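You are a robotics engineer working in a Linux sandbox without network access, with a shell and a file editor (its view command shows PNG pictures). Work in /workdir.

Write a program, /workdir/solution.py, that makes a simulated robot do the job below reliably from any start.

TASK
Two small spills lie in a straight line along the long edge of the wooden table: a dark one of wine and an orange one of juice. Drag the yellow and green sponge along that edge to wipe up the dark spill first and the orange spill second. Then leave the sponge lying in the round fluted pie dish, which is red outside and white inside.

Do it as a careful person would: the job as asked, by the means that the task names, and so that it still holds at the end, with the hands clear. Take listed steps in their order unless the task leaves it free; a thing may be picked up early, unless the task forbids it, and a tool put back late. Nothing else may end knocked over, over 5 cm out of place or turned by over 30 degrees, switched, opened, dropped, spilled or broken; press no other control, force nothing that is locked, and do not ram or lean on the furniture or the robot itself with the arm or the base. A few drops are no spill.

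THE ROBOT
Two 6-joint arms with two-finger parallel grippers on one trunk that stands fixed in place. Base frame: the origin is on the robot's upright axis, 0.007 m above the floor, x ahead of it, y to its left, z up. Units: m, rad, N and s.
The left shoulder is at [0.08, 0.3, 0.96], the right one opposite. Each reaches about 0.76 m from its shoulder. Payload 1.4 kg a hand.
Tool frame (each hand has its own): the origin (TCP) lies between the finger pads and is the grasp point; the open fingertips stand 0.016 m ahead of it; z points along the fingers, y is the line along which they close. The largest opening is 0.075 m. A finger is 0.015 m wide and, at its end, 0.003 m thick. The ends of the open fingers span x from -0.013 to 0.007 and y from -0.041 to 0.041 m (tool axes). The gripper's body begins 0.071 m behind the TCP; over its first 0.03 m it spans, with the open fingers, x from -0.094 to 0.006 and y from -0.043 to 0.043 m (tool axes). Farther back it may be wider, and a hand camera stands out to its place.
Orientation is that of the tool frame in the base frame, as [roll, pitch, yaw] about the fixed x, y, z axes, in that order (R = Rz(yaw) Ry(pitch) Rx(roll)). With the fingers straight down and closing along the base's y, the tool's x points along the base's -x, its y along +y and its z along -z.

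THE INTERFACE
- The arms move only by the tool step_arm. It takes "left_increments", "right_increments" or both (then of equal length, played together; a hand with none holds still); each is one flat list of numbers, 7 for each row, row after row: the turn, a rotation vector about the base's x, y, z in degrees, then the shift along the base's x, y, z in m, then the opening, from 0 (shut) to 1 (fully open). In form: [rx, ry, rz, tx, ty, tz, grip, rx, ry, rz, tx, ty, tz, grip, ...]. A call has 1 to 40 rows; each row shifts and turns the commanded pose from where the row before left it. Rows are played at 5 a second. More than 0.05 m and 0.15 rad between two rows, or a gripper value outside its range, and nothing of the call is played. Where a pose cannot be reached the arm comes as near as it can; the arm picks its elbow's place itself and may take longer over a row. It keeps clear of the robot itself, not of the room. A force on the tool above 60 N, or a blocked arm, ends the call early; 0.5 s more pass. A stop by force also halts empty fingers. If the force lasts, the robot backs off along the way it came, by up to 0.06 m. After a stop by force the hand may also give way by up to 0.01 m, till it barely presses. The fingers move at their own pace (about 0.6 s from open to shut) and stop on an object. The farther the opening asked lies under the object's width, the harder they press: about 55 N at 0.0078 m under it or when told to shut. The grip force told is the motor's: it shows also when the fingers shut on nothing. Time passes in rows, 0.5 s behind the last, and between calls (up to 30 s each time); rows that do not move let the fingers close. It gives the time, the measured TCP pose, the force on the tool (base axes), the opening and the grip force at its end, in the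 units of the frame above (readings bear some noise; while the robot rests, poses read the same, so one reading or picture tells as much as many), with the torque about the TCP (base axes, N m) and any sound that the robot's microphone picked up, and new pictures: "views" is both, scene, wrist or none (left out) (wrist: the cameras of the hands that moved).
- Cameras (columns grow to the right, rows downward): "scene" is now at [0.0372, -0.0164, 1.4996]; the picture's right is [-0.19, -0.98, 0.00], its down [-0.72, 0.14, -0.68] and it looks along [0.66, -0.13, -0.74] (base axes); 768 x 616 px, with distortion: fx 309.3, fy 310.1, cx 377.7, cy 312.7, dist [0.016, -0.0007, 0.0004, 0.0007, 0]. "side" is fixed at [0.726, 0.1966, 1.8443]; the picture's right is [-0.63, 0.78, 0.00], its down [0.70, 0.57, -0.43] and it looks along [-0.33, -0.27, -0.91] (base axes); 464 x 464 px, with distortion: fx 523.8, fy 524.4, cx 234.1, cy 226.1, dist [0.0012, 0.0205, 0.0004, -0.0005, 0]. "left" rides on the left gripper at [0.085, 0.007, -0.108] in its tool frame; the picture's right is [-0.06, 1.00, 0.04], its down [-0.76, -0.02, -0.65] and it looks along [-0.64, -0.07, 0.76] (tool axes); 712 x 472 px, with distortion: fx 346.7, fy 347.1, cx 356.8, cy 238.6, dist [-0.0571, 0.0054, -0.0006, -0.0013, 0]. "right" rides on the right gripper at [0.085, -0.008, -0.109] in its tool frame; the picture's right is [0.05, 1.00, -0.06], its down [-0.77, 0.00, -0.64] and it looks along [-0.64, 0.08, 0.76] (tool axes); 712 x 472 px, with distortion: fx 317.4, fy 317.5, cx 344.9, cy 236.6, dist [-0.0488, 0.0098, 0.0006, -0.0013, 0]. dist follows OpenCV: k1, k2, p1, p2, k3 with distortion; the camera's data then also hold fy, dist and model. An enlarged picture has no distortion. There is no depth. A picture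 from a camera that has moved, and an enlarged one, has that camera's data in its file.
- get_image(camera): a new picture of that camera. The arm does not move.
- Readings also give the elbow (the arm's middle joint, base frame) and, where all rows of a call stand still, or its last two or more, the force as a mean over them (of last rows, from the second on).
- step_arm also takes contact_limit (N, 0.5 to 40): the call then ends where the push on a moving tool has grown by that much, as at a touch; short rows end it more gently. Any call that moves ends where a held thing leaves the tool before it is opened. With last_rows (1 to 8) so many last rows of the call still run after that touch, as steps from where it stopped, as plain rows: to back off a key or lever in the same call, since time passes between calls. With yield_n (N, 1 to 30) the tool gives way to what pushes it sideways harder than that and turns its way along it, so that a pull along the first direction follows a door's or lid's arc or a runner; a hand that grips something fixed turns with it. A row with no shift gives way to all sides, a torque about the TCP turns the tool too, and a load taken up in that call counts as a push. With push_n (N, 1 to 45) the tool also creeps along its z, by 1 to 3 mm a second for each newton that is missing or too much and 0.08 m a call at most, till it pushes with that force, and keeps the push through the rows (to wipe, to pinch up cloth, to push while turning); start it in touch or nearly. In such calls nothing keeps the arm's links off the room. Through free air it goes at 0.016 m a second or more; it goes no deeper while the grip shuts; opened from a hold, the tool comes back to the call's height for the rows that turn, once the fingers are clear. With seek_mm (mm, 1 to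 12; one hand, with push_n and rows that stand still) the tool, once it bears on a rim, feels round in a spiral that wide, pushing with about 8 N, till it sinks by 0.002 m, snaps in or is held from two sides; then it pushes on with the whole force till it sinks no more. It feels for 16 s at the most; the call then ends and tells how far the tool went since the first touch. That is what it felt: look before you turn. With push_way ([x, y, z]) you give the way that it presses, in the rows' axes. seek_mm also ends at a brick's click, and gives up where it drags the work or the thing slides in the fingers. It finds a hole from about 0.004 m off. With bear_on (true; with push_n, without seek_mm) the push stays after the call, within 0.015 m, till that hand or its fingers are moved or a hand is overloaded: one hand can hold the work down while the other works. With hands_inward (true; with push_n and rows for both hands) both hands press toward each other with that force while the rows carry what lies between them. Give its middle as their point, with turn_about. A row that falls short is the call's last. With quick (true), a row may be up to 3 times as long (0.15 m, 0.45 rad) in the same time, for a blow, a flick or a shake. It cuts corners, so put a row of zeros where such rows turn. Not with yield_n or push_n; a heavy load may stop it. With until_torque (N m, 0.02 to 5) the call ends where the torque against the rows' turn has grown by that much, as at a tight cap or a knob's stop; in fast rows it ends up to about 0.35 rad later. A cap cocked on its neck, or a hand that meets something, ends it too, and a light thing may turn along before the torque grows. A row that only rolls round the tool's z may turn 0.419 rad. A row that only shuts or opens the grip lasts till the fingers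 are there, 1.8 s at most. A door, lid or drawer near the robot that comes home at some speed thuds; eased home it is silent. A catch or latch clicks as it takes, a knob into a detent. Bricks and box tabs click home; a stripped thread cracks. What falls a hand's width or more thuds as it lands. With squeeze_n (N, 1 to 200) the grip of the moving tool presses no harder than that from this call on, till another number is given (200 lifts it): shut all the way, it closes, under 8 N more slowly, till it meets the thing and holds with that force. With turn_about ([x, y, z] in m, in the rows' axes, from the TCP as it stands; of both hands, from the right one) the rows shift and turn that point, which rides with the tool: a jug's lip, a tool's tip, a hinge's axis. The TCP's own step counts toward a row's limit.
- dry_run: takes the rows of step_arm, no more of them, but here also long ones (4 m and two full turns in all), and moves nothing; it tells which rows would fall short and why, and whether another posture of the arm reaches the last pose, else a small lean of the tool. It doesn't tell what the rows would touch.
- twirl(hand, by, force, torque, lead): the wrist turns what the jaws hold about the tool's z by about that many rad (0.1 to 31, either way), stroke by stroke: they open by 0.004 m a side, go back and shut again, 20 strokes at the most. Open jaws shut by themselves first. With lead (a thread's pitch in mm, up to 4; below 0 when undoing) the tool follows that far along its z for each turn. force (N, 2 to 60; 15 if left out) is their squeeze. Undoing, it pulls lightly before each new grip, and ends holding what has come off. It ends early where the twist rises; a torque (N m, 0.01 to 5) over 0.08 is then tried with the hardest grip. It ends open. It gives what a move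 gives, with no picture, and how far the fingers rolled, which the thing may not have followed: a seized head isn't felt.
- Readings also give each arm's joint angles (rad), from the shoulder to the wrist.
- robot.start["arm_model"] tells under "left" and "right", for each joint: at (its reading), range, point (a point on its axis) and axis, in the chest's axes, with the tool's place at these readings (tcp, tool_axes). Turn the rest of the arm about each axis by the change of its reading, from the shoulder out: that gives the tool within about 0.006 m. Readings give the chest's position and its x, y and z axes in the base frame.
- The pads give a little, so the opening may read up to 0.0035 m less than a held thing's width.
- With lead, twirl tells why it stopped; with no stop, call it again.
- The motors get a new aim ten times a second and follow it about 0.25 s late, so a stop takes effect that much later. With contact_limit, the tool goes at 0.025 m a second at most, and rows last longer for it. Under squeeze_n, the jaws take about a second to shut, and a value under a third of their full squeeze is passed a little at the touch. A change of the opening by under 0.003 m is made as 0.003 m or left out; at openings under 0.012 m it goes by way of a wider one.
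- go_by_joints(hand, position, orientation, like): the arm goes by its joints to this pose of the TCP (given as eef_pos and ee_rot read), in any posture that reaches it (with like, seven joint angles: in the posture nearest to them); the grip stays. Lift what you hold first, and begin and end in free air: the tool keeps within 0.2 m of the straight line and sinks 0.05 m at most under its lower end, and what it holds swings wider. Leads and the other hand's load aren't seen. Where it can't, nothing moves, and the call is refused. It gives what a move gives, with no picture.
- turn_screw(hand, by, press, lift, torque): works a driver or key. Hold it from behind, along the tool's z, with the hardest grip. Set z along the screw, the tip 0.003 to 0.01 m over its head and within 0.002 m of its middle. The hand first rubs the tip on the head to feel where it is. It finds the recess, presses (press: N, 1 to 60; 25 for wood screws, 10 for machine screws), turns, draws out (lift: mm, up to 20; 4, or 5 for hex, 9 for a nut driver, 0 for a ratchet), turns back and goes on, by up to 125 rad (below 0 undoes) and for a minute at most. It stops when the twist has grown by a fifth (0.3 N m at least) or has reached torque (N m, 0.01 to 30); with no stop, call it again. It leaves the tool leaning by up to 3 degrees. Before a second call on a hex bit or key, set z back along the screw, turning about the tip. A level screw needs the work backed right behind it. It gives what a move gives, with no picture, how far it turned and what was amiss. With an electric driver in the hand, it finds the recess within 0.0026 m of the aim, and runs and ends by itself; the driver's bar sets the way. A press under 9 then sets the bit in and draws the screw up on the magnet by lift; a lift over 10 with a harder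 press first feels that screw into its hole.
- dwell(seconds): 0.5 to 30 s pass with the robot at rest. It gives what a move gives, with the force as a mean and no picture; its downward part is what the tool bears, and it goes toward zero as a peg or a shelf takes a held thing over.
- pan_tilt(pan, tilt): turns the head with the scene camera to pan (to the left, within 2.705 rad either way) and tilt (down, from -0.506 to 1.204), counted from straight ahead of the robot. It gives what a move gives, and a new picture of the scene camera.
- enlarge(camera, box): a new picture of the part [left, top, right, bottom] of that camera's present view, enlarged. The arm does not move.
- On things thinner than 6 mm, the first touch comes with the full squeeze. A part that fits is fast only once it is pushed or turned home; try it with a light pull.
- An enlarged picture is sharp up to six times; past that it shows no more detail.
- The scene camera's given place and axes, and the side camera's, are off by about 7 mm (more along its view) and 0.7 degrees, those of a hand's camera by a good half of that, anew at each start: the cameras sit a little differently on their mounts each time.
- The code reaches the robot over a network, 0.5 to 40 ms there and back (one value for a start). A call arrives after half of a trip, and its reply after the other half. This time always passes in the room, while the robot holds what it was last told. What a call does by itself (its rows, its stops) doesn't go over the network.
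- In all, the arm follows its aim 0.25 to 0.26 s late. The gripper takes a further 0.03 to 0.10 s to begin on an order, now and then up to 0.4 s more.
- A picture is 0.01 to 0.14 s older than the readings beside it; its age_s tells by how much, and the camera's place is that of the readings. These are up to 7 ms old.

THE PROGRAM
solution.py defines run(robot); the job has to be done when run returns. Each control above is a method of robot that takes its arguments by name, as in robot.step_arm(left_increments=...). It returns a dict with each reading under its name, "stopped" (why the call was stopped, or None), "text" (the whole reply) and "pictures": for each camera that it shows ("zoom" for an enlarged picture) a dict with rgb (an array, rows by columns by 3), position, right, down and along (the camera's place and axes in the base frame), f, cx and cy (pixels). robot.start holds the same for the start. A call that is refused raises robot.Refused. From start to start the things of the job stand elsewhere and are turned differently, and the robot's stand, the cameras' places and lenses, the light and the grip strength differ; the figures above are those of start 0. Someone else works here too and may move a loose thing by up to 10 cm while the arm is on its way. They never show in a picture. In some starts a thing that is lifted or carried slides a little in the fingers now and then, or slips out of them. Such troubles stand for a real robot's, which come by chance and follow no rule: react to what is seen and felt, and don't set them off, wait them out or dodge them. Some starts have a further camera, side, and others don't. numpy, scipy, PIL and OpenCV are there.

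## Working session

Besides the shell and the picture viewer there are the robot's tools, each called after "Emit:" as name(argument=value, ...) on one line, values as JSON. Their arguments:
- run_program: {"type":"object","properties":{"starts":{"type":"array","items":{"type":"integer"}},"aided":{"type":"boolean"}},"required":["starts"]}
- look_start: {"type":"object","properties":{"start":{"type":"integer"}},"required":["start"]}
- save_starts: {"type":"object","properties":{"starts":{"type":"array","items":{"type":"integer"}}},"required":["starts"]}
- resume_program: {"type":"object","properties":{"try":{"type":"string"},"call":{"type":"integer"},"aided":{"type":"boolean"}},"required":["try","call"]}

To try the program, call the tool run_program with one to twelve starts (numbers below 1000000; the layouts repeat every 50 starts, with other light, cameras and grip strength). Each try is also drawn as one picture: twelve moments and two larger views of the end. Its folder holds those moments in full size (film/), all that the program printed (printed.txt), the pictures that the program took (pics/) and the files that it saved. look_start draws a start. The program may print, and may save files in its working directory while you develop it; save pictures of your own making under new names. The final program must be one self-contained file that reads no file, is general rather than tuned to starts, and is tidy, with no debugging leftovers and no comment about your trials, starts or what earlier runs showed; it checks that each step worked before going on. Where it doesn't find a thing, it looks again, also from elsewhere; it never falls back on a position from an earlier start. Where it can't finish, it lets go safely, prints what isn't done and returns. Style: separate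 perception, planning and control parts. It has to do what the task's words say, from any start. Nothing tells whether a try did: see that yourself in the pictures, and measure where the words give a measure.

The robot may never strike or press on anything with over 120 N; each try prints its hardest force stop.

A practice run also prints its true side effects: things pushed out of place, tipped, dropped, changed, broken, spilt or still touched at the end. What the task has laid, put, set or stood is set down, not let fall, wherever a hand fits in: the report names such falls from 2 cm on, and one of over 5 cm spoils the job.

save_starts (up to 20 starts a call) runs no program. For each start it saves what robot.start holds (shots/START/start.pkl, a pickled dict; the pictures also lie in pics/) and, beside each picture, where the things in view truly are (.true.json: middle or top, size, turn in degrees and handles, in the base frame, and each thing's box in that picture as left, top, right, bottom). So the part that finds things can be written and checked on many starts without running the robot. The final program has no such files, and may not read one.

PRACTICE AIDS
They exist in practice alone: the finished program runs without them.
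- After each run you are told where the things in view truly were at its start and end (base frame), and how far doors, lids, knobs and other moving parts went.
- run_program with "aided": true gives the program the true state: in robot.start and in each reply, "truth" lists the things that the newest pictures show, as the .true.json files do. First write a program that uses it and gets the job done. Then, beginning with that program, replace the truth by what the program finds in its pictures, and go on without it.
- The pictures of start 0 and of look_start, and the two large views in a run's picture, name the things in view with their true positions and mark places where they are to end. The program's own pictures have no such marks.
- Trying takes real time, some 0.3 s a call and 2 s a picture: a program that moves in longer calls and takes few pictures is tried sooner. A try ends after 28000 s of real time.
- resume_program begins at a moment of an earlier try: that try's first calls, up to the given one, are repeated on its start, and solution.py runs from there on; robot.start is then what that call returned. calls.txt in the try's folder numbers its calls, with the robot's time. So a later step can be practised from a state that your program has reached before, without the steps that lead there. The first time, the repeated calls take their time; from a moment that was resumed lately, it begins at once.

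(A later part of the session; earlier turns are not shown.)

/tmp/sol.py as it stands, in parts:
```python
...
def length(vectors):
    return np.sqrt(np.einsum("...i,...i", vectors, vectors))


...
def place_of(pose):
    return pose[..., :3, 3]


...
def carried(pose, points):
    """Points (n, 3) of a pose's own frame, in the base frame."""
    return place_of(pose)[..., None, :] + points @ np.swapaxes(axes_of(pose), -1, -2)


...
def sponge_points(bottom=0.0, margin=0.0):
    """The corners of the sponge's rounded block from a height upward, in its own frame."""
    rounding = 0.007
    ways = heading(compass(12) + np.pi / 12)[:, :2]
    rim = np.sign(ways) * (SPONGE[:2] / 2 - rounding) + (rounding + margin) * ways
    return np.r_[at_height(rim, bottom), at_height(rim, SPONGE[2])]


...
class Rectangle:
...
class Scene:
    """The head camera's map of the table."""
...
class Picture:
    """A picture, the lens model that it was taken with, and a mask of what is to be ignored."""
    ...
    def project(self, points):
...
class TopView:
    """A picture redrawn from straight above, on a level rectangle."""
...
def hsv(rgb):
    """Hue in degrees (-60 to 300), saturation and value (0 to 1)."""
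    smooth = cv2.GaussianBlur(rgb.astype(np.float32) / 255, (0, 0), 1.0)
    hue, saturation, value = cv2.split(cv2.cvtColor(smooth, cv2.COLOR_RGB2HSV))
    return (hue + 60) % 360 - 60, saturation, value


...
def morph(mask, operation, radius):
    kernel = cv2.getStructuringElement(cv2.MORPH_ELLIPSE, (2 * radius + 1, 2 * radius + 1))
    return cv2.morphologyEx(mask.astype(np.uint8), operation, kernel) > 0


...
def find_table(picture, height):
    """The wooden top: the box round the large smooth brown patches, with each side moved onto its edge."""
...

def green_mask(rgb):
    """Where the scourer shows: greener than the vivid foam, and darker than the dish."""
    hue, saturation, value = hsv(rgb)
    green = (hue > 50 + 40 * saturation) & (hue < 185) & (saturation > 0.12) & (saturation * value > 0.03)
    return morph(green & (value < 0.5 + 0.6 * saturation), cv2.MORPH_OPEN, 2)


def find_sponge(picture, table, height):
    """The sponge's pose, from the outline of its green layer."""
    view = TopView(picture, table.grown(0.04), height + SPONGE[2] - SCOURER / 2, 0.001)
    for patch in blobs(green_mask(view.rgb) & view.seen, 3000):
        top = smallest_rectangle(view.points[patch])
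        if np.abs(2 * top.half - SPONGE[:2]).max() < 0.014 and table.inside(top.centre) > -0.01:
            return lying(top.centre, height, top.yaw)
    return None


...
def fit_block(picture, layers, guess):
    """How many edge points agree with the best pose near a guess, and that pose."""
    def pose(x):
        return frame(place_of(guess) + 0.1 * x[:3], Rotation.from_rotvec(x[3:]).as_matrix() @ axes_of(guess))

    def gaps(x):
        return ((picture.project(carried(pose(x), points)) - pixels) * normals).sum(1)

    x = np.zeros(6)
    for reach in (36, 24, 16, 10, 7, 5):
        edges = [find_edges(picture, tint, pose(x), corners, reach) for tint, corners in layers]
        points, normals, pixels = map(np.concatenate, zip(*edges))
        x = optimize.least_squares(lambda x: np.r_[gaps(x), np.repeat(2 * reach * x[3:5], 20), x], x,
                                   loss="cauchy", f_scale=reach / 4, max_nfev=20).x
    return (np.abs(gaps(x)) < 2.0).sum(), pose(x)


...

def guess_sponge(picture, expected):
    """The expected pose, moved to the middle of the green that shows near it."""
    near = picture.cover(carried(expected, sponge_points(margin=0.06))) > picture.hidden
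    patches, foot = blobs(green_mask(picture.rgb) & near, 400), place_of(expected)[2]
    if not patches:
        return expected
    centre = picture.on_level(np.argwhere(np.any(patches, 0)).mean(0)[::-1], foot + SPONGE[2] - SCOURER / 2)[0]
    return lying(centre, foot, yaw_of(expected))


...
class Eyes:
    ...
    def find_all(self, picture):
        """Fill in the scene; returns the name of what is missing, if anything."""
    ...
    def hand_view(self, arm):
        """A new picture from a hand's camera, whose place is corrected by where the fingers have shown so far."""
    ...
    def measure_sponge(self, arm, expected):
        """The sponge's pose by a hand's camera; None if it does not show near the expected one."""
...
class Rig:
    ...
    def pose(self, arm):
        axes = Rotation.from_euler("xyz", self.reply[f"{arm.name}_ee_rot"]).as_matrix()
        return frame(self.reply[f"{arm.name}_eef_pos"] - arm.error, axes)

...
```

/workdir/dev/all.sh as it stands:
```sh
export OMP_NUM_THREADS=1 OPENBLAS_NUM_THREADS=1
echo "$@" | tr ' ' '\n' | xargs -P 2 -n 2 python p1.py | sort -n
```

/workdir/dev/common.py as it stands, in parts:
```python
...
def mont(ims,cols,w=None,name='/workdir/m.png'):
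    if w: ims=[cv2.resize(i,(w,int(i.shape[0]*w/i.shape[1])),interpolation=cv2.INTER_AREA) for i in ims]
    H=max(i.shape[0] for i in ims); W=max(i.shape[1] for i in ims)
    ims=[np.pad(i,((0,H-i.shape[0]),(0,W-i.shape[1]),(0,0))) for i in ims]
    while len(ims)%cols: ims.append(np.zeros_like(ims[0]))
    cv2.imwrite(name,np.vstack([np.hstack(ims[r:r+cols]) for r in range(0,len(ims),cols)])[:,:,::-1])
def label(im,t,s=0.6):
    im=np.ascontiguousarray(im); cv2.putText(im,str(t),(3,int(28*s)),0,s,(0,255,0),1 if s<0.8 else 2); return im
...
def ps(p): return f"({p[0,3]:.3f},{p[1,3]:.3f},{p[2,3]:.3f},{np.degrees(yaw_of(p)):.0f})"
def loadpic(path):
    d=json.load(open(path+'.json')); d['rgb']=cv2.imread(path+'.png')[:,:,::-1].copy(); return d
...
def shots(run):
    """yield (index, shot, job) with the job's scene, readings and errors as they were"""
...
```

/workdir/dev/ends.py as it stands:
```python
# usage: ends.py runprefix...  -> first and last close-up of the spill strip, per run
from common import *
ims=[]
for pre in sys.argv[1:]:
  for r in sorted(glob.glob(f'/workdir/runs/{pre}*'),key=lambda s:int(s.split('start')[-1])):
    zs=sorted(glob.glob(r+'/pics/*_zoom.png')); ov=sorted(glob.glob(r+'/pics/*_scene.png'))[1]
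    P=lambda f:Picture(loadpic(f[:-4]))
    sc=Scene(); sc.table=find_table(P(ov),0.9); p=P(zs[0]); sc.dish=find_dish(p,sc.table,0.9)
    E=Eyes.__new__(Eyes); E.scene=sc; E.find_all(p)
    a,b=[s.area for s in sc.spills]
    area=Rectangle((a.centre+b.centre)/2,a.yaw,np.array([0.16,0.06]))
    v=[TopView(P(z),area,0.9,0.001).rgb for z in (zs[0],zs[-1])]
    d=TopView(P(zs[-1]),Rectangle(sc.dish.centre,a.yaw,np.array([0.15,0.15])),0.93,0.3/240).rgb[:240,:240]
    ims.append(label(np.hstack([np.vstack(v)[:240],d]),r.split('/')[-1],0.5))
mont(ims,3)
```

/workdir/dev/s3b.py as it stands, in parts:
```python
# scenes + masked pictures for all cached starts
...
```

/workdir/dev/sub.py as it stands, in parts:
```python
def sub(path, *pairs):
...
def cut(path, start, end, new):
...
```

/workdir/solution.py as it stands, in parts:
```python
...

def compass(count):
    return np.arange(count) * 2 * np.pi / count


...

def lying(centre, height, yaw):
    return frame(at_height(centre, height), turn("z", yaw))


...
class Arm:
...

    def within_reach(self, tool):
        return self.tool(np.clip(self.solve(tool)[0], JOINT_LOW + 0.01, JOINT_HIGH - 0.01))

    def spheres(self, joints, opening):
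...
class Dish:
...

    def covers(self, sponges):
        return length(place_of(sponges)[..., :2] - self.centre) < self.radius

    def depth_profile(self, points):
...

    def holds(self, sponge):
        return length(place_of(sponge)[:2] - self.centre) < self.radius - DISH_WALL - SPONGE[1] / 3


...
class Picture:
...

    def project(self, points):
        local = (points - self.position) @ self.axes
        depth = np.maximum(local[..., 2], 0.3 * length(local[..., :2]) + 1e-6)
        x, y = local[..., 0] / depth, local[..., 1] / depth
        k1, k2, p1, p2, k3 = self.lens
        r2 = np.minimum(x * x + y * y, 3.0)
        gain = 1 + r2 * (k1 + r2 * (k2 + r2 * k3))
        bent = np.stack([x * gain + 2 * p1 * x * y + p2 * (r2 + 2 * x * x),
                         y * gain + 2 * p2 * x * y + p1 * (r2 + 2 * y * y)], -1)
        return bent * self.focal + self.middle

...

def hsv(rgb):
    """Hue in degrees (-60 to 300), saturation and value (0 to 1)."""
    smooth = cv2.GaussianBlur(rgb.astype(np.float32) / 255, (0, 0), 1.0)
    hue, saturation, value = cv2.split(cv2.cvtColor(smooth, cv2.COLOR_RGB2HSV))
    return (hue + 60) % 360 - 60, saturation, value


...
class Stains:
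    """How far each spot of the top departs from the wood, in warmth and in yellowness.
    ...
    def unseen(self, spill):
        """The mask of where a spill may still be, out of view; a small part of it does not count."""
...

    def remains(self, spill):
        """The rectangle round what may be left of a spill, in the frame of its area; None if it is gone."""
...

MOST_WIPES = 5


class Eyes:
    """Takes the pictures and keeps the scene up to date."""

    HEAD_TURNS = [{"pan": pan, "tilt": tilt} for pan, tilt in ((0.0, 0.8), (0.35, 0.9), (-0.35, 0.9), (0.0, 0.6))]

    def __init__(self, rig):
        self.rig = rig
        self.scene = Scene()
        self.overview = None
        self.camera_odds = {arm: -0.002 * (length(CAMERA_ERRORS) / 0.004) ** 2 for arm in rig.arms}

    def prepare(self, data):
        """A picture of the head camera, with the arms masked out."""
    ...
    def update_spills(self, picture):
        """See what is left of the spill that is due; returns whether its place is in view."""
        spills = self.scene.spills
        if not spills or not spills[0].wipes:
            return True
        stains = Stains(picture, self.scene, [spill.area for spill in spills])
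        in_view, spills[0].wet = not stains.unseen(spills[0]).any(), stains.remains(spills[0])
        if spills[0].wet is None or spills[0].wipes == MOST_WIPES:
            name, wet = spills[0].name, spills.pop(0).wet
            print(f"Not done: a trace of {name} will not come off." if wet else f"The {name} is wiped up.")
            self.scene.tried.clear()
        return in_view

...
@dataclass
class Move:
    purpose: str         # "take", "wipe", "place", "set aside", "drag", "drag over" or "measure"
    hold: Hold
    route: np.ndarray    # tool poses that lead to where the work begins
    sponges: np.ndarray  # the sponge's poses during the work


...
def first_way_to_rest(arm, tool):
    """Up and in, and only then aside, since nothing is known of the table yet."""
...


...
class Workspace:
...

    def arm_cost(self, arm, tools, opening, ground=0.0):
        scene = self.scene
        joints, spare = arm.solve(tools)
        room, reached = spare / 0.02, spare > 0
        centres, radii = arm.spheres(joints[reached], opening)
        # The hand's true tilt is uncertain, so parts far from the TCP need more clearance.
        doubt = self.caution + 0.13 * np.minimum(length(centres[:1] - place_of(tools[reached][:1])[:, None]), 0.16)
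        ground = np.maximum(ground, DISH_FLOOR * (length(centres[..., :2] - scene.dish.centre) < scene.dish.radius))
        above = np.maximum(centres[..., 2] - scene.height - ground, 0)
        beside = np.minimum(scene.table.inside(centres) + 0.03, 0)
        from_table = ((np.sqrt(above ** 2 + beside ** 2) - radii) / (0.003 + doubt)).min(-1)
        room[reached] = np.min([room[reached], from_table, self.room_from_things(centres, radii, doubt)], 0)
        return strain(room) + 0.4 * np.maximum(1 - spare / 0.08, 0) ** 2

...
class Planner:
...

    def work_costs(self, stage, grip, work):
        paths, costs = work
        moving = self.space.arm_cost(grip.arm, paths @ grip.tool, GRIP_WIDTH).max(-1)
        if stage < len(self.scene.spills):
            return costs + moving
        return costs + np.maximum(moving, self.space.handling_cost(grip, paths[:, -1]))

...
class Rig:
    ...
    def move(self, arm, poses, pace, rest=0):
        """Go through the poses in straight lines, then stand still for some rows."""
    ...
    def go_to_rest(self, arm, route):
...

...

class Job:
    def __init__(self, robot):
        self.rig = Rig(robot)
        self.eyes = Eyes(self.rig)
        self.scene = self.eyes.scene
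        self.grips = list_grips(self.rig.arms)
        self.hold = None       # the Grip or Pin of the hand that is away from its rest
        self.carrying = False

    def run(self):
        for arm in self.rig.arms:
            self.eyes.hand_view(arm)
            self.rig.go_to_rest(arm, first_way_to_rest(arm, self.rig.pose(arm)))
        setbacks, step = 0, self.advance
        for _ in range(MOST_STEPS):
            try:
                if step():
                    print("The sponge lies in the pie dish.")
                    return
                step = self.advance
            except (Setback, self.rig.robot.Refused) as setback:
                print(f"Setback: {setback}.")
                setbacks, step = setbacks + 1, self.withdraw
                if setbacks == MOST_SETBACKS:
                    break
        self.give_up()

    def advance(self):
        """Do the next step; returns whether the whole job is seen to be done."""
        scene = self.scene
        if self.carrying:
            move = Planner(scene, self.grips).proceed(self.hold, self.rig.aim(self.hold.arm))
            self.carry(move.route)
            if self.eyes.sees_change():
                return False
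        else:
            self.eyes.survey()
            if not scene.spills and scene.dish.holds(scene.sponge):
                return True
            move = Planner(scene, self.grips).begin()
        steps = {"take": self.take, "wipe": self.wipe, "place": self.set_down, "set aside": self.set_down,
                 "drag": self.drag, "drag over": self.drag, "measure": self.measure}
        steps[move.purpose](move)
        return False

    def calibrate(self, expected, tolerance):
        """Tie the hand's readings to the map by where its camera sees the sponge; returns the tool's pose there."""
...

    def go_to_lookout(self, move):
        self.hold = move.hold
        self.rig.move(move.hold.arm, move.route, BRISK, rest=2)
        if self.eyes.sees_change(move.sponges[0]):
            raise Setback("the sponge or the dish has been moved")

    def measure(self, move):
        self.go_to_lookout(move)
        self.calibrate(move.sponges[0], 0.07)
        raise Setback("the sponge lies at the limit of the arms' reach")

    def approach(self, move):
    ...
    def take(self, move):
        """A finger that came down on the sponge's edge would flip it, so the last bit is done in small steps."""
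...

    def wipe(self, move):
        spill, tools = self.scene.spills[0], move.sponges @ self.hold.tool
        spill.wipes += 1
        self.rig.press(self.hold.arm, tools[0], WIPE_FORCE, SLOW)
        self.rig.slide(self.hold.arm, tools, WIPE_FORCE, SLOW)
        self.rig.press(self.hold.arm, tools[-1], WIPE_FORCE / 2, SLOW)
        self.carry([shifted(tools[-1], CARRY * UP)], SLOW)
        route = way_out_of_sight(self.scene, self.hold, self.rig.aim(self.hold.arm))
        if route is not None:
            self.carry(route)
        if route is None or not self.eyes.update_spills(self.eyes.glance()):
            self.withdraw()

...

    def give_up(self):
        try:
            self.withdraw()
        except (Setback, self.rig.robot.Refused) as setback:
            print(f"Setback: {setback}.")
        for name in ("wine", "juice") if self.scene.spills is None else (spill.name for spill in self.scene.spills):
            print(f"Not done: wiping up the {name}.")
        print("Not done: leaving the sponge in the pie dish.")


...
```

View /workdir/m.png

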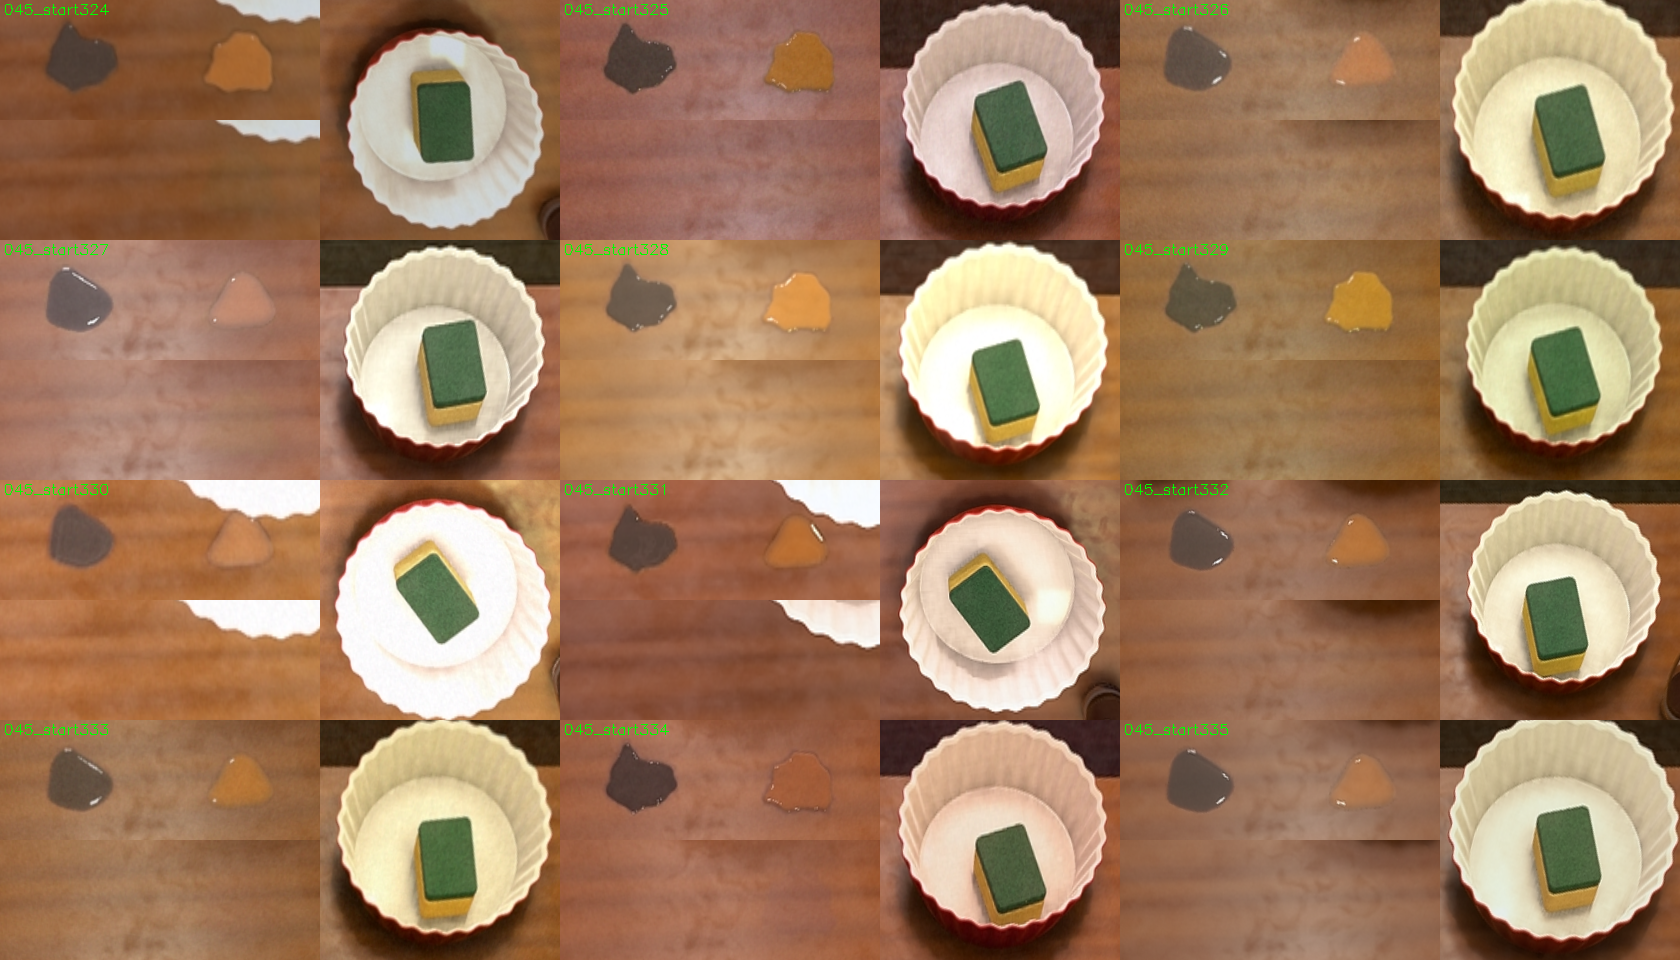

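```bash
cd /workdir/dev && cat > e_tmp.py <<'EOF'
from sub import *
sub('b','''    return (np.abs(gaps(x)) < 2.0).sum(), pose(x)
''','''    strayed = np.abs(x).max() > 1.0
    return 0 if strayed else (np.abs(gaps(x)) < 2.0).sum(), pose(x)
''')
EOF
python e_tmp.py; rm e_tmp.py; python - <<'EOF'
from common import *
for i,s,J in shots('/workdir/runs/045_start328'):
    if i==5: print(ps(J.eyes.measure_sponge(J.rig.arms[1],s['expected'])))
import ast,re,collections
t=ast.parse(src); names=collections.Counter(re.findall(r'[A-Za-z_]\w*',re.sub(r'""".*?"""|#[^\n]*','',src,flags=re.S)))
for n in ast.walk(t):
    if isinstance(n,(ast.FunctionDef,ast.ClassDef)):
        if names[n.name]<2: print('unused',n.name)
        if isinstance(n,ast.FunctionDef):
            st={x.id for x in ast.walk(n) if isinstance(x,ast.Name) and isinstance(x.ctx,ast.Store)}|{a.arg for a in n.args.args}
            ld={x.id for x in ast.walk(n) if isinstance(x,ast.Name) and isinstance(x.ctx,ast.Load)}
            if st-ld-{'_','self'}: print(n.name,st-ld-{'_','self'})
        if not ast.get_docstring(n) and n.end_lineno-n.lineno>3: print('nodoc',n.name,end='; ')
    if isinstance(n,ast.Name) and isinstance(n.ctx,ast.Store) and names[n.id]<2: print('unused',n.id)
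EOF
```

```text
Traceback (most recent call last):
  File "<stdin>", line 3, in <module>
  File "/workdir/dev/common.py", line 36, in ps
    def ps(p): return f"({p[0,3]:.3f},{p[1,3]:.3f},{p[2,3]:.3f},{np.degrees(yaw_of(p)):.0f})"
                          ~^^^^^
TypeError: 'NoneType' object is not subscriptable
```

```bash
cd /workdir/dev && cat > u.py <<'EOF'
from common import *
import ast,re,collections
t=ast.parse(src); names=collections.Counter(re.findall(r'[A-Za-z_]\w*',re.sub(r'""".*?"""|#[^\n]*','',src,flags=re.S)))
for n in ast.walk(t):
    if isinstance(n,(ast.FunctionDef,ast.ClassDef)):
        if names[n.name]<2: print('unused',n.name)
        if isinstance(n,ast.FunctionDef):
            st={x.id for x in ast.walk(n) if isinstance(x,ast.Name) and isinstance(x.ctx,ast.Store)}|{a.arg for a in n.args.args}
            ld={x.id for x in ast.walk(n) if isinstance(x,ast.Name) and isinstance(x.ctx,ast.Load)}
            if st-ld-{'_','self'}: print(n.name,st-ld-{'_','self'})
        if not ast.get_docstring(n) and n.end_lineno-n.lineno>3: print('nodoc',n.name,end='; ')
    if isinstance(n,ast.Name) and isinstance(n.ctx,ast.Store) and names[n.id]<2: print('unused',n.id)
EOF
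python u.py; python - <<'EOF'
from common import *
for i,s,J in shots('/workdir/runs/045_start328'):
    if i==5:
        a=J.rig.arms[1]; p=J.eyes.hand_view(a); e=s['expected']; g=guess_sponge(p,e); print(ps(e),ps(g))
        im=p.rgb.copy()
        for q,c in ((e,(255,0,0)),(g,(0,0,255))):
            cv2.polylines(im,[cv2.convexHull(p.project(carried(q,sponge_points())).astype(np.int32))],True,c)
        mont([im,p.rgb*green_mask(p.rgb)[...,None]],2)
EOF
```

```text
nodoc Rectangle; nodoc Dish; nodoc Spill; nodoc Move; nodoc Job; nodoc __init__; nodoc project; nodoc __init__; nodoc __init__; nodoc __init__; nodoc arm_cost; nodoc __init__; nodoc work_costs; nodoc __init__; nodoc __init__; nodoc run; nodoc go_to_lookout; nodoc wipe; nodoc give_up; nodoc pose_cost; nodoc leg_cost; (0.681,-0.153,0.900,-7) (0.642,-0.158,0.900,-7)
```

View /workdir/m.png

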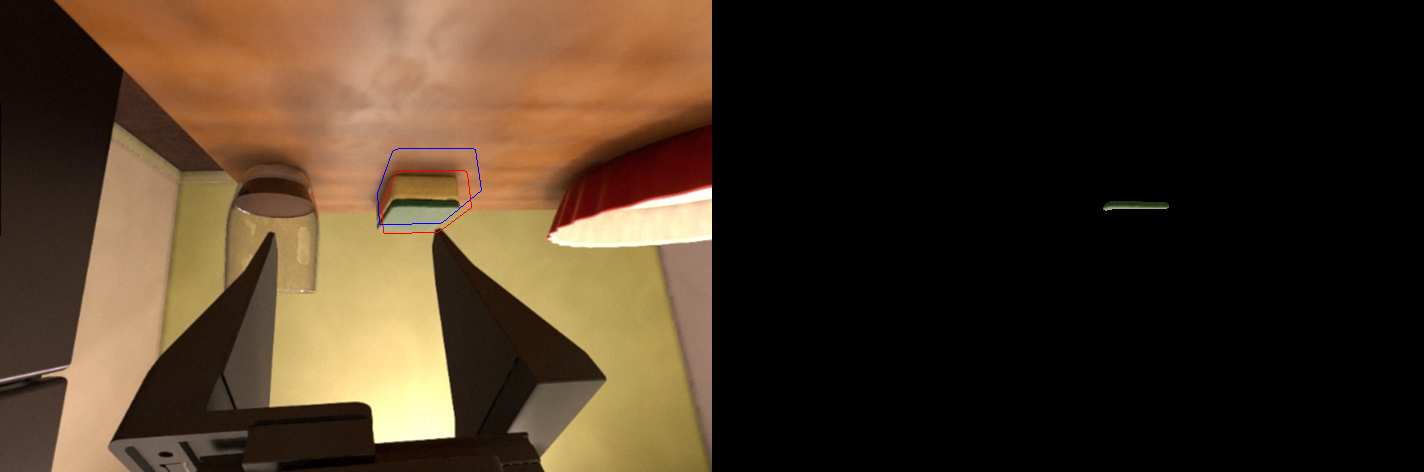

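```bash
cd /workdir/dev && cat > e_tmp.py <<'EOF'
from sub import *
cut('b','def green_mask(rgb):','def find_sponge(','''def green_mask(rgb):
    """Where the scourer shows: greener than the vivid foam, and darker or more vivid than the dish."""
    hue, saturation, value = hsv(rgb)
    green = (hue > 50 + 40 * np.maximum(saturation, 2 * value - 0.8)) & (hue < 185)
    vivid = (saturation > np.maximum(0.12, value - 0.56)) & (saturation * value > 0.03)
    return morph(green & vivid, cv2.MORPH_OPEN, 2)


''')
EOF
python e_tmp.py; rm e_tmp.py; export OMP_NUM_THREADS=1; (python s10.py | grep -v "'']$" > /tmp/a) & cat > s13.py <<'EOF'
from common import *
def old(rgb):
    hue, saturation, value = hsv(rgb)
    return morph((hue > 72) & (hue < 185) & (saturation > 0.16) & (saturation * value > 0.03), cv2.MORPH_OPEN, 2)
def mid(rgb):
    hue, saturation, value = hsv(rgb)
    green = (hue > 50 + 40 * saturation) & (hue < 185) & (saturation > 0.12) & (saturation * value > 0.03)
    return morph(green & (value < 0.5 + 0.6 * saturation), cv2.MORPH_OPEN, 2)
new=green_mask; R=[]
for r in sorted(glob.glob('/workdir/runs/04[0145]*')+glob.glob('/workdir/runs/038*')):
    for i,s,J in shots(r):
        if 'expected' not in s: continue
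        a=J.rig.arms['right' in s['pictures']]; p=Picture(loadpic(s['file']),-a.error); e=s['expected']; o=[]
        for f in (old,mid,new):
            sol.green_mask=f; g=guess_sponge(p,e); o.append(1 if g is e else length(place_of(g-e)))
        R.append(o)
R=np.array(R); print(len(R),(R==1).sum(0),(R>0.045).sum(0),(R>0.03).sum(0),np.median(R,0))
EOF
python s13.py; wait; cat /tmp/a
```

```text
417 [2 1 1] [68 41 42] [175 143 129] [0.028 0.025 0.024]
118 -1 [1.001 1.055 0.995] ['none', 'none']
118 -1 [1.031 1.107 1.122] ['none', 'none']
50 -1 [1.195 0.945 1.125] ['none', 'off']
9 -1 [0.798 0.994 1.031] ['none', 'off']
127 -1 [0.965 0.866 0.847] ['none', 'none']
127 -1 [1.102 0.925 0.972] ['none', 'none']
127 -1 [1.172 0.993 1.099] ['none', 'none']
168 0 [1.018 0.924 1.15 ] ['none', 'none']
168 0 [1.423 1.169 1.19 ] ['none', 'none']
168 -1 [1.244 1.028 1.153] ['none', 'none']
218 0 [1.    0.882 1.136] ['none', 'none']
715 {0: 48, 1: 11}
```

```bash
cd /workdir/dev && cat > e_tmp.py <<'EOF'
from sub import *
sub('a',
'''    def covers(self, sponges):
''','''    def covers(self, sponges):
        """Whether the sponges' middles lie within the rim."""
''',
'''    def holds(self, sponge):
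''','''    def holds(self, sponge):
        """Whether the sponge lies over the floor."""
''',
'''def lying(centre, height, yaw):
''','''def lying(centre, height, yaw):
    """The poses of things that lie level."""
''',
'''def compass(count):
''','''def compass(count):
    """So many angles, evenly spread round the circle."""
''',
'''    def within_reach(self, tool):
''','''    def within_reach(self, tool):
        """The same poses, drawn back to what the joints can take."""
''')
sub('b',
'''    def project(self, points):
''','''    def project(self, points):
        """The pixels (column, row) at which points show."""
''',
'''def hsv(rgb):''','''def hsv(rgb):''',
'''MOST_WIPES = 5


class Eyes:
    """Takes the pictures and keeps the scene up to date."""

''','''class Eyes:
    """Takes the pictures and keeps the scene up to date."""

    MOST_WIPES = 5
''','== MOST_WIPES','== self.MOST_WIPES',
'''            name, wet = spills[0].name, spills.pop(0).wet
            print(f"Not done: a trace of {name} will not come off." if wet else f"The {name} is wiped up.")
''','''            print(f"Not done: a trace of {due.name} stays." if due.wet else f"The {due.name} is wiped up.")
            spills.pop(0)
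''',
'''        stains = Stains(picture, self.scene, [spill.area for spill in spills])
        in_view, spills[0].wet = not stains.unseen(spills[0]).any(), stains.remains(spills[0])
        if spills[0].wet is None or spills[0].wipes ==''','''        due, stains = spills[0], Stains(picture, self.scene, [spill.area for spill in spills])
        in_view = not stains.unseen(due).any()
        due.wet = stains.remains(due)
        if due.wet is None or due.wipes >=''')
sub('c',
'''    def arm_cost(self, arm, tools, opening, ground=0.0):
''','''    def arm_cost(self, arm, tools, opening, ground=0.0):
        """The cost of tool poses, by their reach and their clearance; ground is kept free above the table."""
''',
'''    def work_costs(self, stage, grip, work):
''','''    def work_costs(self, stage, grip, work):
        """What those ways cost in one grip."""
''',
'''class Move:
''','''class Move:
    """One step of the job."""
''')
sub('d',
'''class Job:
''','''class Job:
    """Looks, plans one move, makes it, and starts over until the job is seen to be done."""

''',
'''        self.carrying = False

    def run(self):
        for arm in self.rig.arms:
            self.eyes.hand_view(arm)
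            self.rig.go_to_rest(arm, first_way_to_rest(arm, self.rig.pose(arm)))
        setbacks, step = 0, self.advance
''','''        self.carrying = False
        self.mishaps = (Setback, robot.Refused, ValueError)   # a fit that breaks down raises the last

    def run(self):
        """After a setback the hand withdraws, so that everything is looked at anew."""
        setbacks, step = 0, self.clear_the_view
''',
'''            except (Setback, self.rig.robot.Refused) as setback:
                print(f"Setback: {setback}.")
                setbacks''','''            except self.mishaps as setback:
                print(f"Setback: {setback}.")
                setbacks''',
'''        except (Setback, self.rig.robot.Refused) as setback:''','''        except self.mishaps as setback:''',
'''    def advance(self):
''','''    def clear_the_view(self):
        """Let each hand's camera see its open fingers, and take the arms aside."""
        for arm in self.rig.arms:
            self.eyes.hand_view(arm)
            self.rig.go_to_rest(arm, first_way_to_rest(arm, self.rig.pose(arm)))

    def advance(self):
''',
'''    def go_to_lookout(self, move):
''','''    def go_to_lookout(self, move):
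        """Bring an empty hand near the sponge, and check that nothing was moved meanwhile."""
''',
'''    def measure(self, move):
        self.go_to_lookout(move)
        self.calibrate(move.sponges[0], 0.07)
''','''    def measure(self, move):
        """Only find out how far away the sponge truly is."""
        self.go_to_lookout(move)
        self.calibrate(move.sponges[0], 0.07)
''',
'''    def wipe(self, move):
''','''    def wipe(self, move):
        """Stroke the held sponge over the spill, then move it aside to see what is left."""
''',
'''    def give_up(self):
''','''    def give_up(self):
        """Let go safely, and say what is not done."""
''')
EOF
python e_tmp.py; rm e_tmp.py; cd ..; cat src/*.py > solution.py; awk 'length>120' solution.py; wc -l solution.py; grep -n -i "start\b.*[0-9]\{2\}\|trial\|truth\|debug" solution.py | head; cd dev; python s3b.py; bash all.sh 0 30
```

```text
1636 solution.py
117:    return length(length((end - start)[..., :3, :] * (0.11, 0.11, 0.11, 1.0)))
1053:    def detours(self, arm, start, end, grip, count=160):
1077:            costs = np.where(travel(start, tools) < 0.03, np.minimum(costs, 30), costs)
1078:            under_way = np.minimum(travel(start, tools), travel(tools, end)) > 0.03
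1438:            passed = between(start, end, 1 + int(length(way) / 0.06))
0 g2 | Rgrip-30/20 1.9 aside(0.405,-0.173,-90) 0.1 | Lgrip42/20 0.1 wipe(y75 -0.08) 0.2 wipe(y60 -0.16) 0.0 place off0.03 tilt0 0.2 [3.3s]
30 g2 | Lgrip-15/0 0.2 aside(0.372,0.218,-135) 0.2 | Lgrip42/32 0.0 wipe(y75 -0.04) 0.9 aside(0.654,0.092,-15) 0.1 | Lpin(-45,54,70) drag(0.697,-0.055,-15) 1.9 | Rpin(15,54,70) drag over(0.688,0.052,-15) 6.0 | Lpin(-15,54,-88) drag(0.622,0.119,-15) 0.1 | Lgrip42/20 0.0 place off0.01 tilt0 0.0 [3.8s]
```

Emit:
run_program(starts=[40,41,42,43,44,45,46,47,48,49], aided=false)

```text
start 40: the program ran to its end; ended at 175 s after 102 calls; force stops 0; side effects: none; picture: runs/046_start40/film.png
truly, at the start (base frame, m): sponge middle [0.67, -0.129, 0.912]; pie dish middle [0.67, 0.119, 0.917], turned 149.0 degrees; wine glass middle [0.529, 0.453, 0.948], turned 101.0 degrees; wine glass middle [0.571, -0.211, 0.948], turned 110.0 degrees
truly, at the end (base frame, m): sponge middle [0.631, 0.132, 0.918]; pie dish middle [0.67, 0.119, 0.917], turned 149.0 degrees; wine glass middle [0.529, 0.453, 0.948], turned 101.0 degrees
Setback: the hand has no room at the sponge.
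The wine is wiped up.
The juice is wiped up.
The sponge lies in the pie dish.

start 41: the program ran to its end; ended at 133 s after 84 calls; force stops 0; side effects: none; picture: runs/046_start41/film.png
truly, at the start (base frame, m): sponge middle [0.599, -0.032, 0.915]; pie dish middle [0.623, 0.167, 0.922], turned 4.0 degrees; wine glass middle [0.588, -0.192, 0.952], turned 144.0 degrees; wine glass middle [0.542, 0.389, 0.952], turned 60.0 degrees
truly, at the end (base frame, m): sponge middle [0.582, 0.178, 0.923]; pie dish middle [0.623, 0.167, 0.922], turned 4.0 degrees; wine glass middle [0.542, 0.389, 0.952], turned 60.0 degrees
The wine is wiped up.
The juice is wiped up.
The sponge lies in the pie dish.

start 42: the program ran to its end; ended at 176 s after 101 calls; force stops 0; side effects: none; picture: runs/046_start42/film.png
truly, at the start (base frame, m): sponge middle [0.748, -0.086, 0.92]; pie dish middle [0.675, 0.122, 0.926], turned -103.0 degrees; wine glass middle [0.513, 0.277, 0.957], turned 65.0 degrees; wine glass middle [0.621, -0.251, 0.957], turned 68.0 degrees
truly, at the end (base frame, m): sponge middle [0.649, 0.132, 0.927]; pie dish middle [0.675, 0.122, 0.926], turned -103.0 degrees; wine glass middle [0.513, 0.277, 0.957], turned 65.0 degrees
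Setback: the hand's camera does not show the sponge where it was.
The wine is wiped up.
The juice is wiped up.
The sponge lies in the pie dish.

start 43: the program ran to its end; ended at 144 s after 77 calls; force stops 0; side effects: none; picture: runs/046_start43/film.png
truly, at the start (base frame, m): sponge middle [0.63, -0.104, 0.916]; pie dish middle [0.629, 0.137, 0.922], turned 80.0 degrees; wine glass middle [0.533, -0.278, 0.952], turned 133.0 degrees; wine glass middle [0.514, 0.402, 0.952], turned 113.0 degrees
truly, at the end (base frame, m): sponge middle [0.623, 0.135, 0.923]; pie dish middle [0.629, 0.137, 0.922], turned 80.0 degrees; wine glass middle [0.514, 0.402, 0.952], turned 113.0 degrees; wine glass middle [0.533, -0.278, 0.952], turned 133.0 degrees
The wine is wiped up.
The juice is wiped up.
The sponge lies in the pie dish.

start 44: the program ran to its end; ended at 119 s after 70 calls; force stops 0; side effects: none; picture: runs/046_start44/film.png
truly, at the start (base frame, m): sponge middle [0.629, -0.055, 0.925]; pie dish middle [0.689, 0.141, 0.931], turned -4.0 degrees; wine glass middle [0.56, 0.331, 0.961], turned 89.0 degrees; wine glass middle [0.639, -0.269, 0.961], turned 102.0 degrees
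truly, at the end (base frame, m): sponge middle [0.65, 0.154, 0.932]; pie dish middle [0.689, 0.141, 0.931], turned -4.0 degrees; wine glass middle [0.56, 0.331, 0.961], turned 89.0 degrees
The wine is wiped up.
The juice is wiped up.
The sponge lies in the pie dish.

start 45: the program ran to its end; ended at 125 s after 75 calls; force stops 0; side effects: none; picture: runs/046_start45/film.png
truly, at the start (base frame, m): sponge middle [0.557, -0.199, 0.923]; pie dish middle [0.667, 0.112, 0.931], turned 78.0 degrees; wine glass middle [0.568, 0.369, 0.959], turned 87.0 degrees; wine glass middle [0.67, -0.303, 0.959], turned 98.0 degrees
truly, at the end (base frame, m): sponge middle [0.63, 0.13, 0.93]; pie dish middle [0.667, 0.112, 0.931], turned 78.0 degrees; wine glass middle [0.568, 0.369, 0.959], turned 87.0 degrees
The wine is wiped up.
The juice is wiped up.
The sponge lies in the pie dish.

start 46: the program ran to its end; ended at 126 s after 76 calls; force stops 0; side effects: none; picture: runs/046_start46/film.png
truly, at the start (base frame, m): sponge middle [0.628, -0.146, 0.918]; pie dish middle [0.703, 0.049, 0.925], turned 2.0 degrees; wine glass middle [0.559, 0.379, 0.954], turned 81.0 degrees; wine glass middle [0.671, -0.267, 0.954], turned 96.0 degrees
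truly, at the end (base frame, m): sponge middle [0.664, 0.067, 0.925]; pie dish middle [0.703, 0.049, 0.925], turned 2.0 degrees; wine glass middle [0.559, 0.379, 0.954], turned 81.0 degrees
The wine is wiped up.
The juice is wiped up.
The sponge lies in the pie dish.

start 47: the program ran to its end; ended at 142 s after 86 calls; force stops 0; side effects: none; picture: runs/046_start47/film.png
truly, at the start (base frame, m): sponge middle [0.606, -0.099, 0.92]; pie dish middle [0.69, 0.154, 0.927], turned -15.0 degrees; wine glass middle [0.565, -0.222, 0.956], turned 96.0 degrees; wine glass middle [0.603, 0.342, 0.956], turned 44.0 degrees
truly, at the end (base frame, m): sponge middle [0.647, 0.168, 0.927]; pie dish middle [0.69, 0.154, 0.927], turned -15.0 degrees; wine glass middle [0.603, 0.342, 0.956], turned 44.0 degrees
The wine is wiped up.
The juice is wiped up.
The sponge lies in the pie dish.

start 48: the program ran to its end; ended at 125 s after 73 calls; force stops 0; side effects: none; picture: runs/046_start48/film.png
truly, at the start (base frame, m): sponge middle [0.534, -0.241, 0.916]; pie dish middle [0.686, 0.12, 0.921], turned 91.0 degrees; wine glass middle [0.616, 0.36, 0.952], turned 67.0 degrees; wine glass middle [0.688, -0.315, 0.952], turned 72.0 degrees
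truly, at the end (base frame, m): sponge middle [0.64, 0.134, 0.923]; pie dish middle [0.686, 0.12, 0.921], turned 91.0 degrees; wine glass middle [0.616, 0.36, 0.952], turned 67.0 degrees
The wine is wiped up.
The juice is wiped up.
The sponge lies in the pie dish.

start 49: the program ran to its end; ended at 164 s after 108 calls; force stops 0; side effects: none; picture: runs/046_start49/film.png
truly, at the start (base frame, m): sponge middle [0.608, 0.056, 0.907]; pie dish middle [0.63, 0.261, 0.914], turned -102.0 degrees; wine glass middle [0.482, 0.419, 0.943], turned 60.0 degrees; wine glass middle [0.68, -0.142, 0.943], turned 68.0 degrees
truly, at the end (base frame, m): sponge middle [0.591, 0.262, 0.914]; pie dish middle [0.63, 0.261, 0.914], turned -102.0 degrees; wine glass middle [0.482, 0.419, 0.943], turned 60.0 degrees
The wine is wiped up.
The juice is wiped up.
The sponge lies in the pie dish.
```

```bash
cd /workdir && cp solution.py solution_046.py && python dev/ends.py 046
```

```text
(no output)
```

View /workdir/m.png

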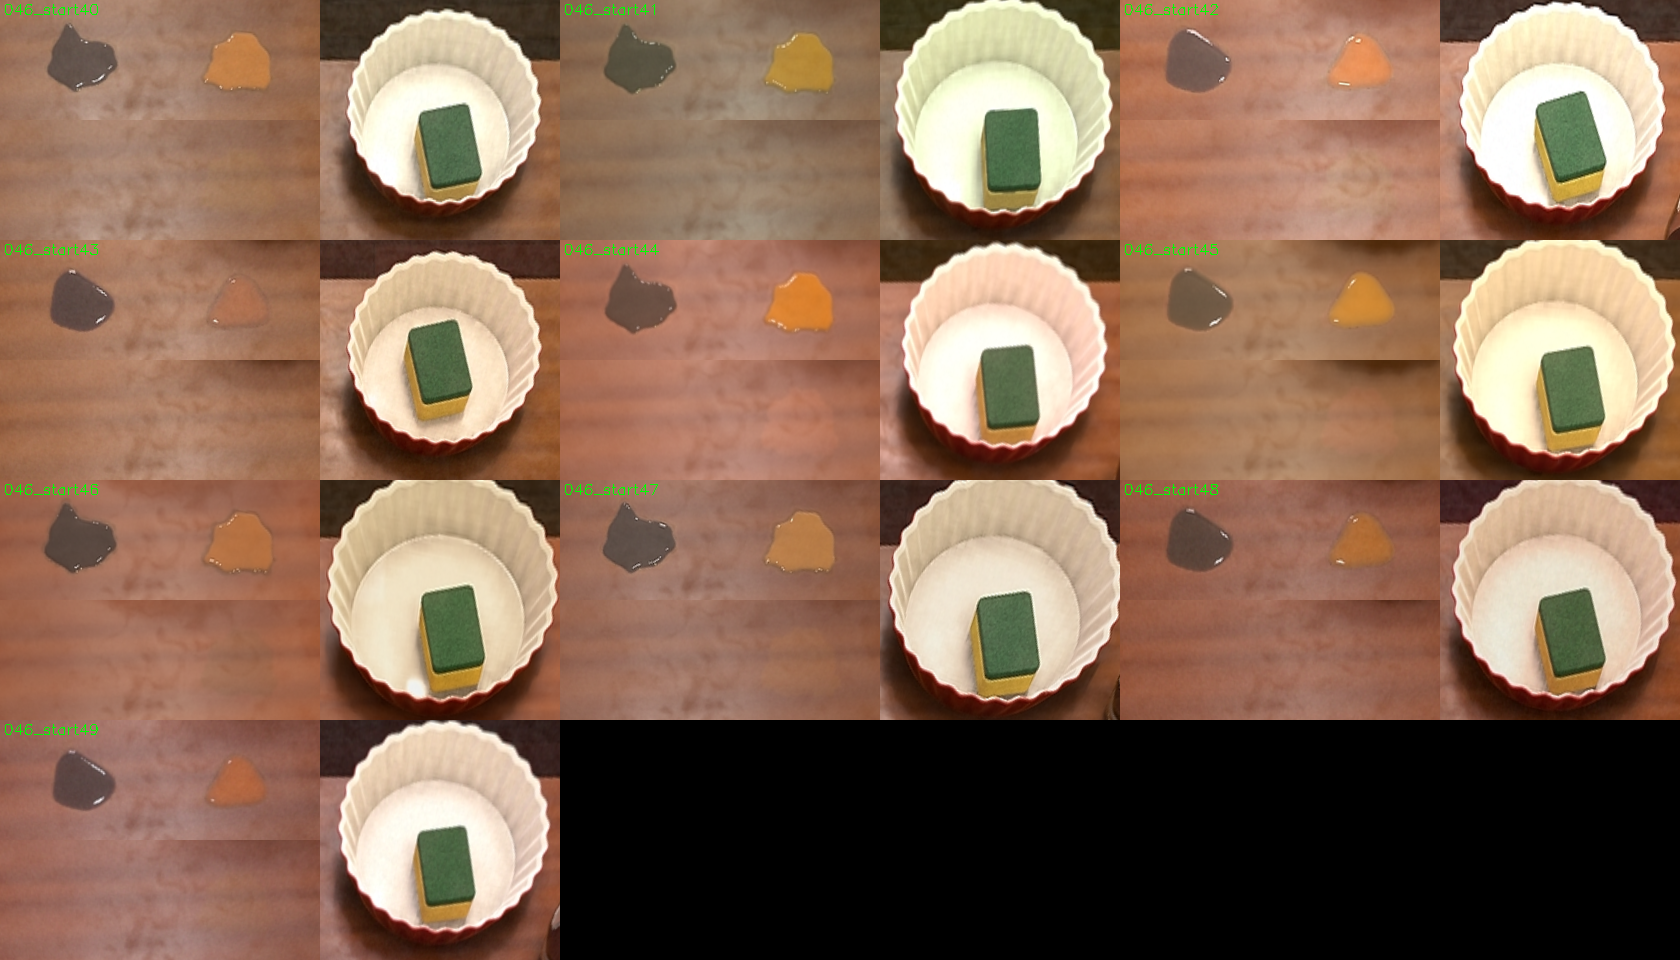

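View /workdir/runs/046_start42/film.png

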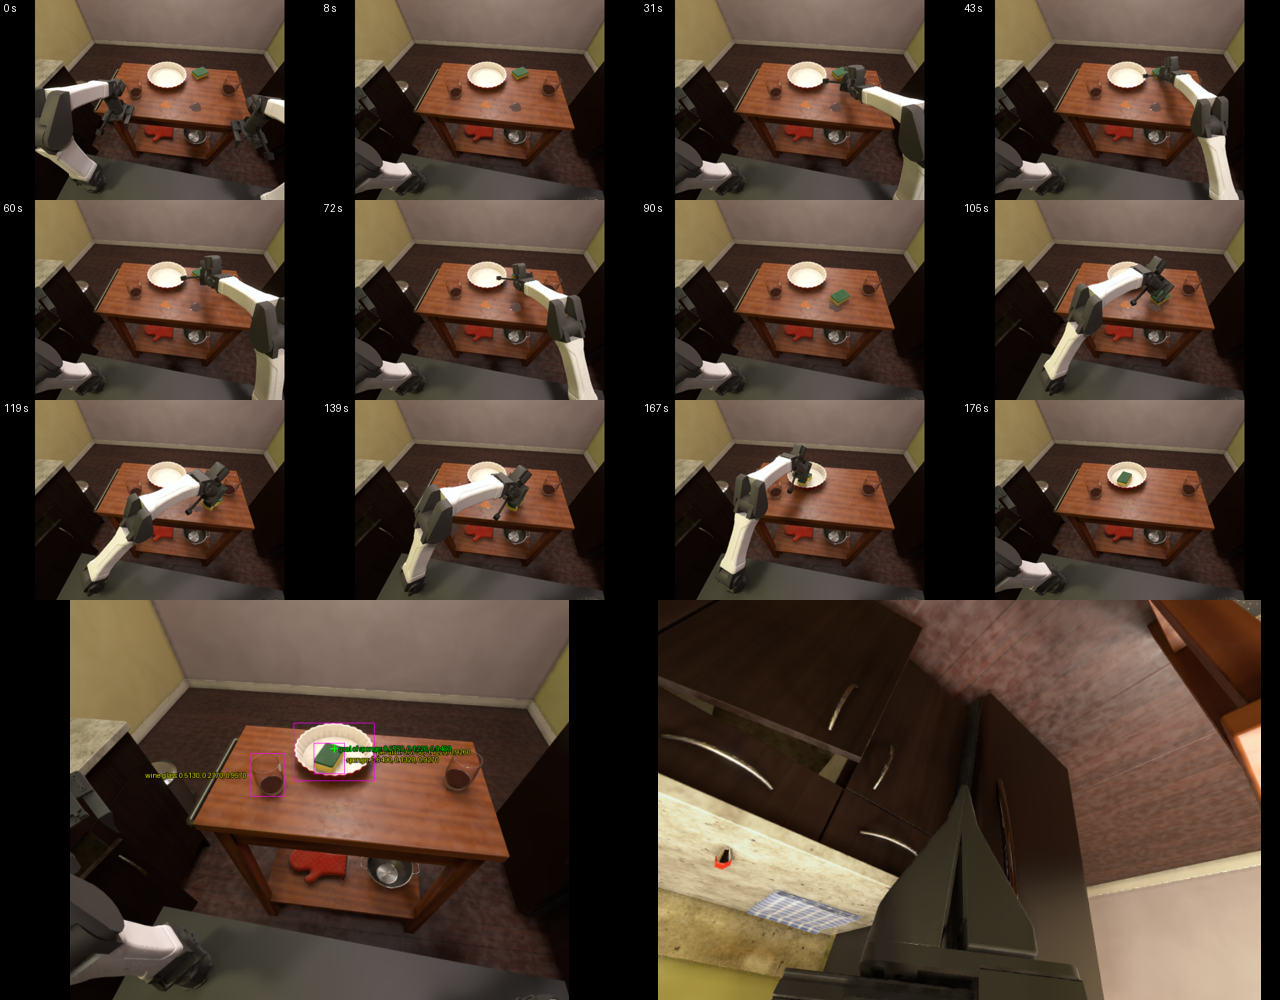

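```bash
cd /workdir/dev && cat > s14.py <<'EOF'
from common import *
ims=[]
for name in sys.argv[1:]:
    r='/workdir/runs/'+name
    zs=sorted(glob.glob(r+'/pics/*_zoom.png')); ov=sorted(glob.glob(r+'/pics/*_scene.png'))[1]
    P=lambda f:Picture(loadpic(f[:-4]))
    sc=Scene(); sc.table=find_table(P(ov),0.9); p=P(zs[0]); E=Eyes.__new__(Eyes); E.scene=sc; E.find_all(p)
    a,b=[s.area for s in sc.spills]; area=Rectangle((a.centre+b.centre)/2,a.yaw,np.array([0.15,0.06]))
    calls=[l for l in open(r+'/calls.txt') if 'enlarge' in l]
    for z,c in list(zip(zs,calls))[:1]+list(zip(zs,calls))[-9:]:
        v=TopView(P(z),area,0.9,0.001); lab=cv2.cvtColor(cv2.GaussianBlur(v.rgb.astype(np.float32)/255,(0,0),1.2),cv2.COLOR_RGB2Lab)
        m=np.median(lab,(0,1)); lab=(lab-m)*(2,6,6)+(60,0,0)
        ims.append(label((cv2.cvtColor(lab.astype(np.float32),cv2.COLOR_Lab2RGB)*255).astype(np.uint8),name[9:]+' '+c.strip()[:24],0.45))
mont(ims,5)
EOF
head -12 ../runs/046_start42/calls.txt | cut -c1-100; python s14.py 046_start42 046_start44 041_start302 041_start311 045_start328
```

```text
1 0.1 s get_image
2 3.1 s step_arm
3 3.8 s go_by_joints
4 3.8 s get_image
5 6.8 s step_arm
6 7.6 s go_by_joints
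7 7.6 s get_image
8 7.9 s enlarge
9 17.1 s step_arm
10 17.1 s enlarge
11 17.2 s get_image
12 21.4 s step_arm
```

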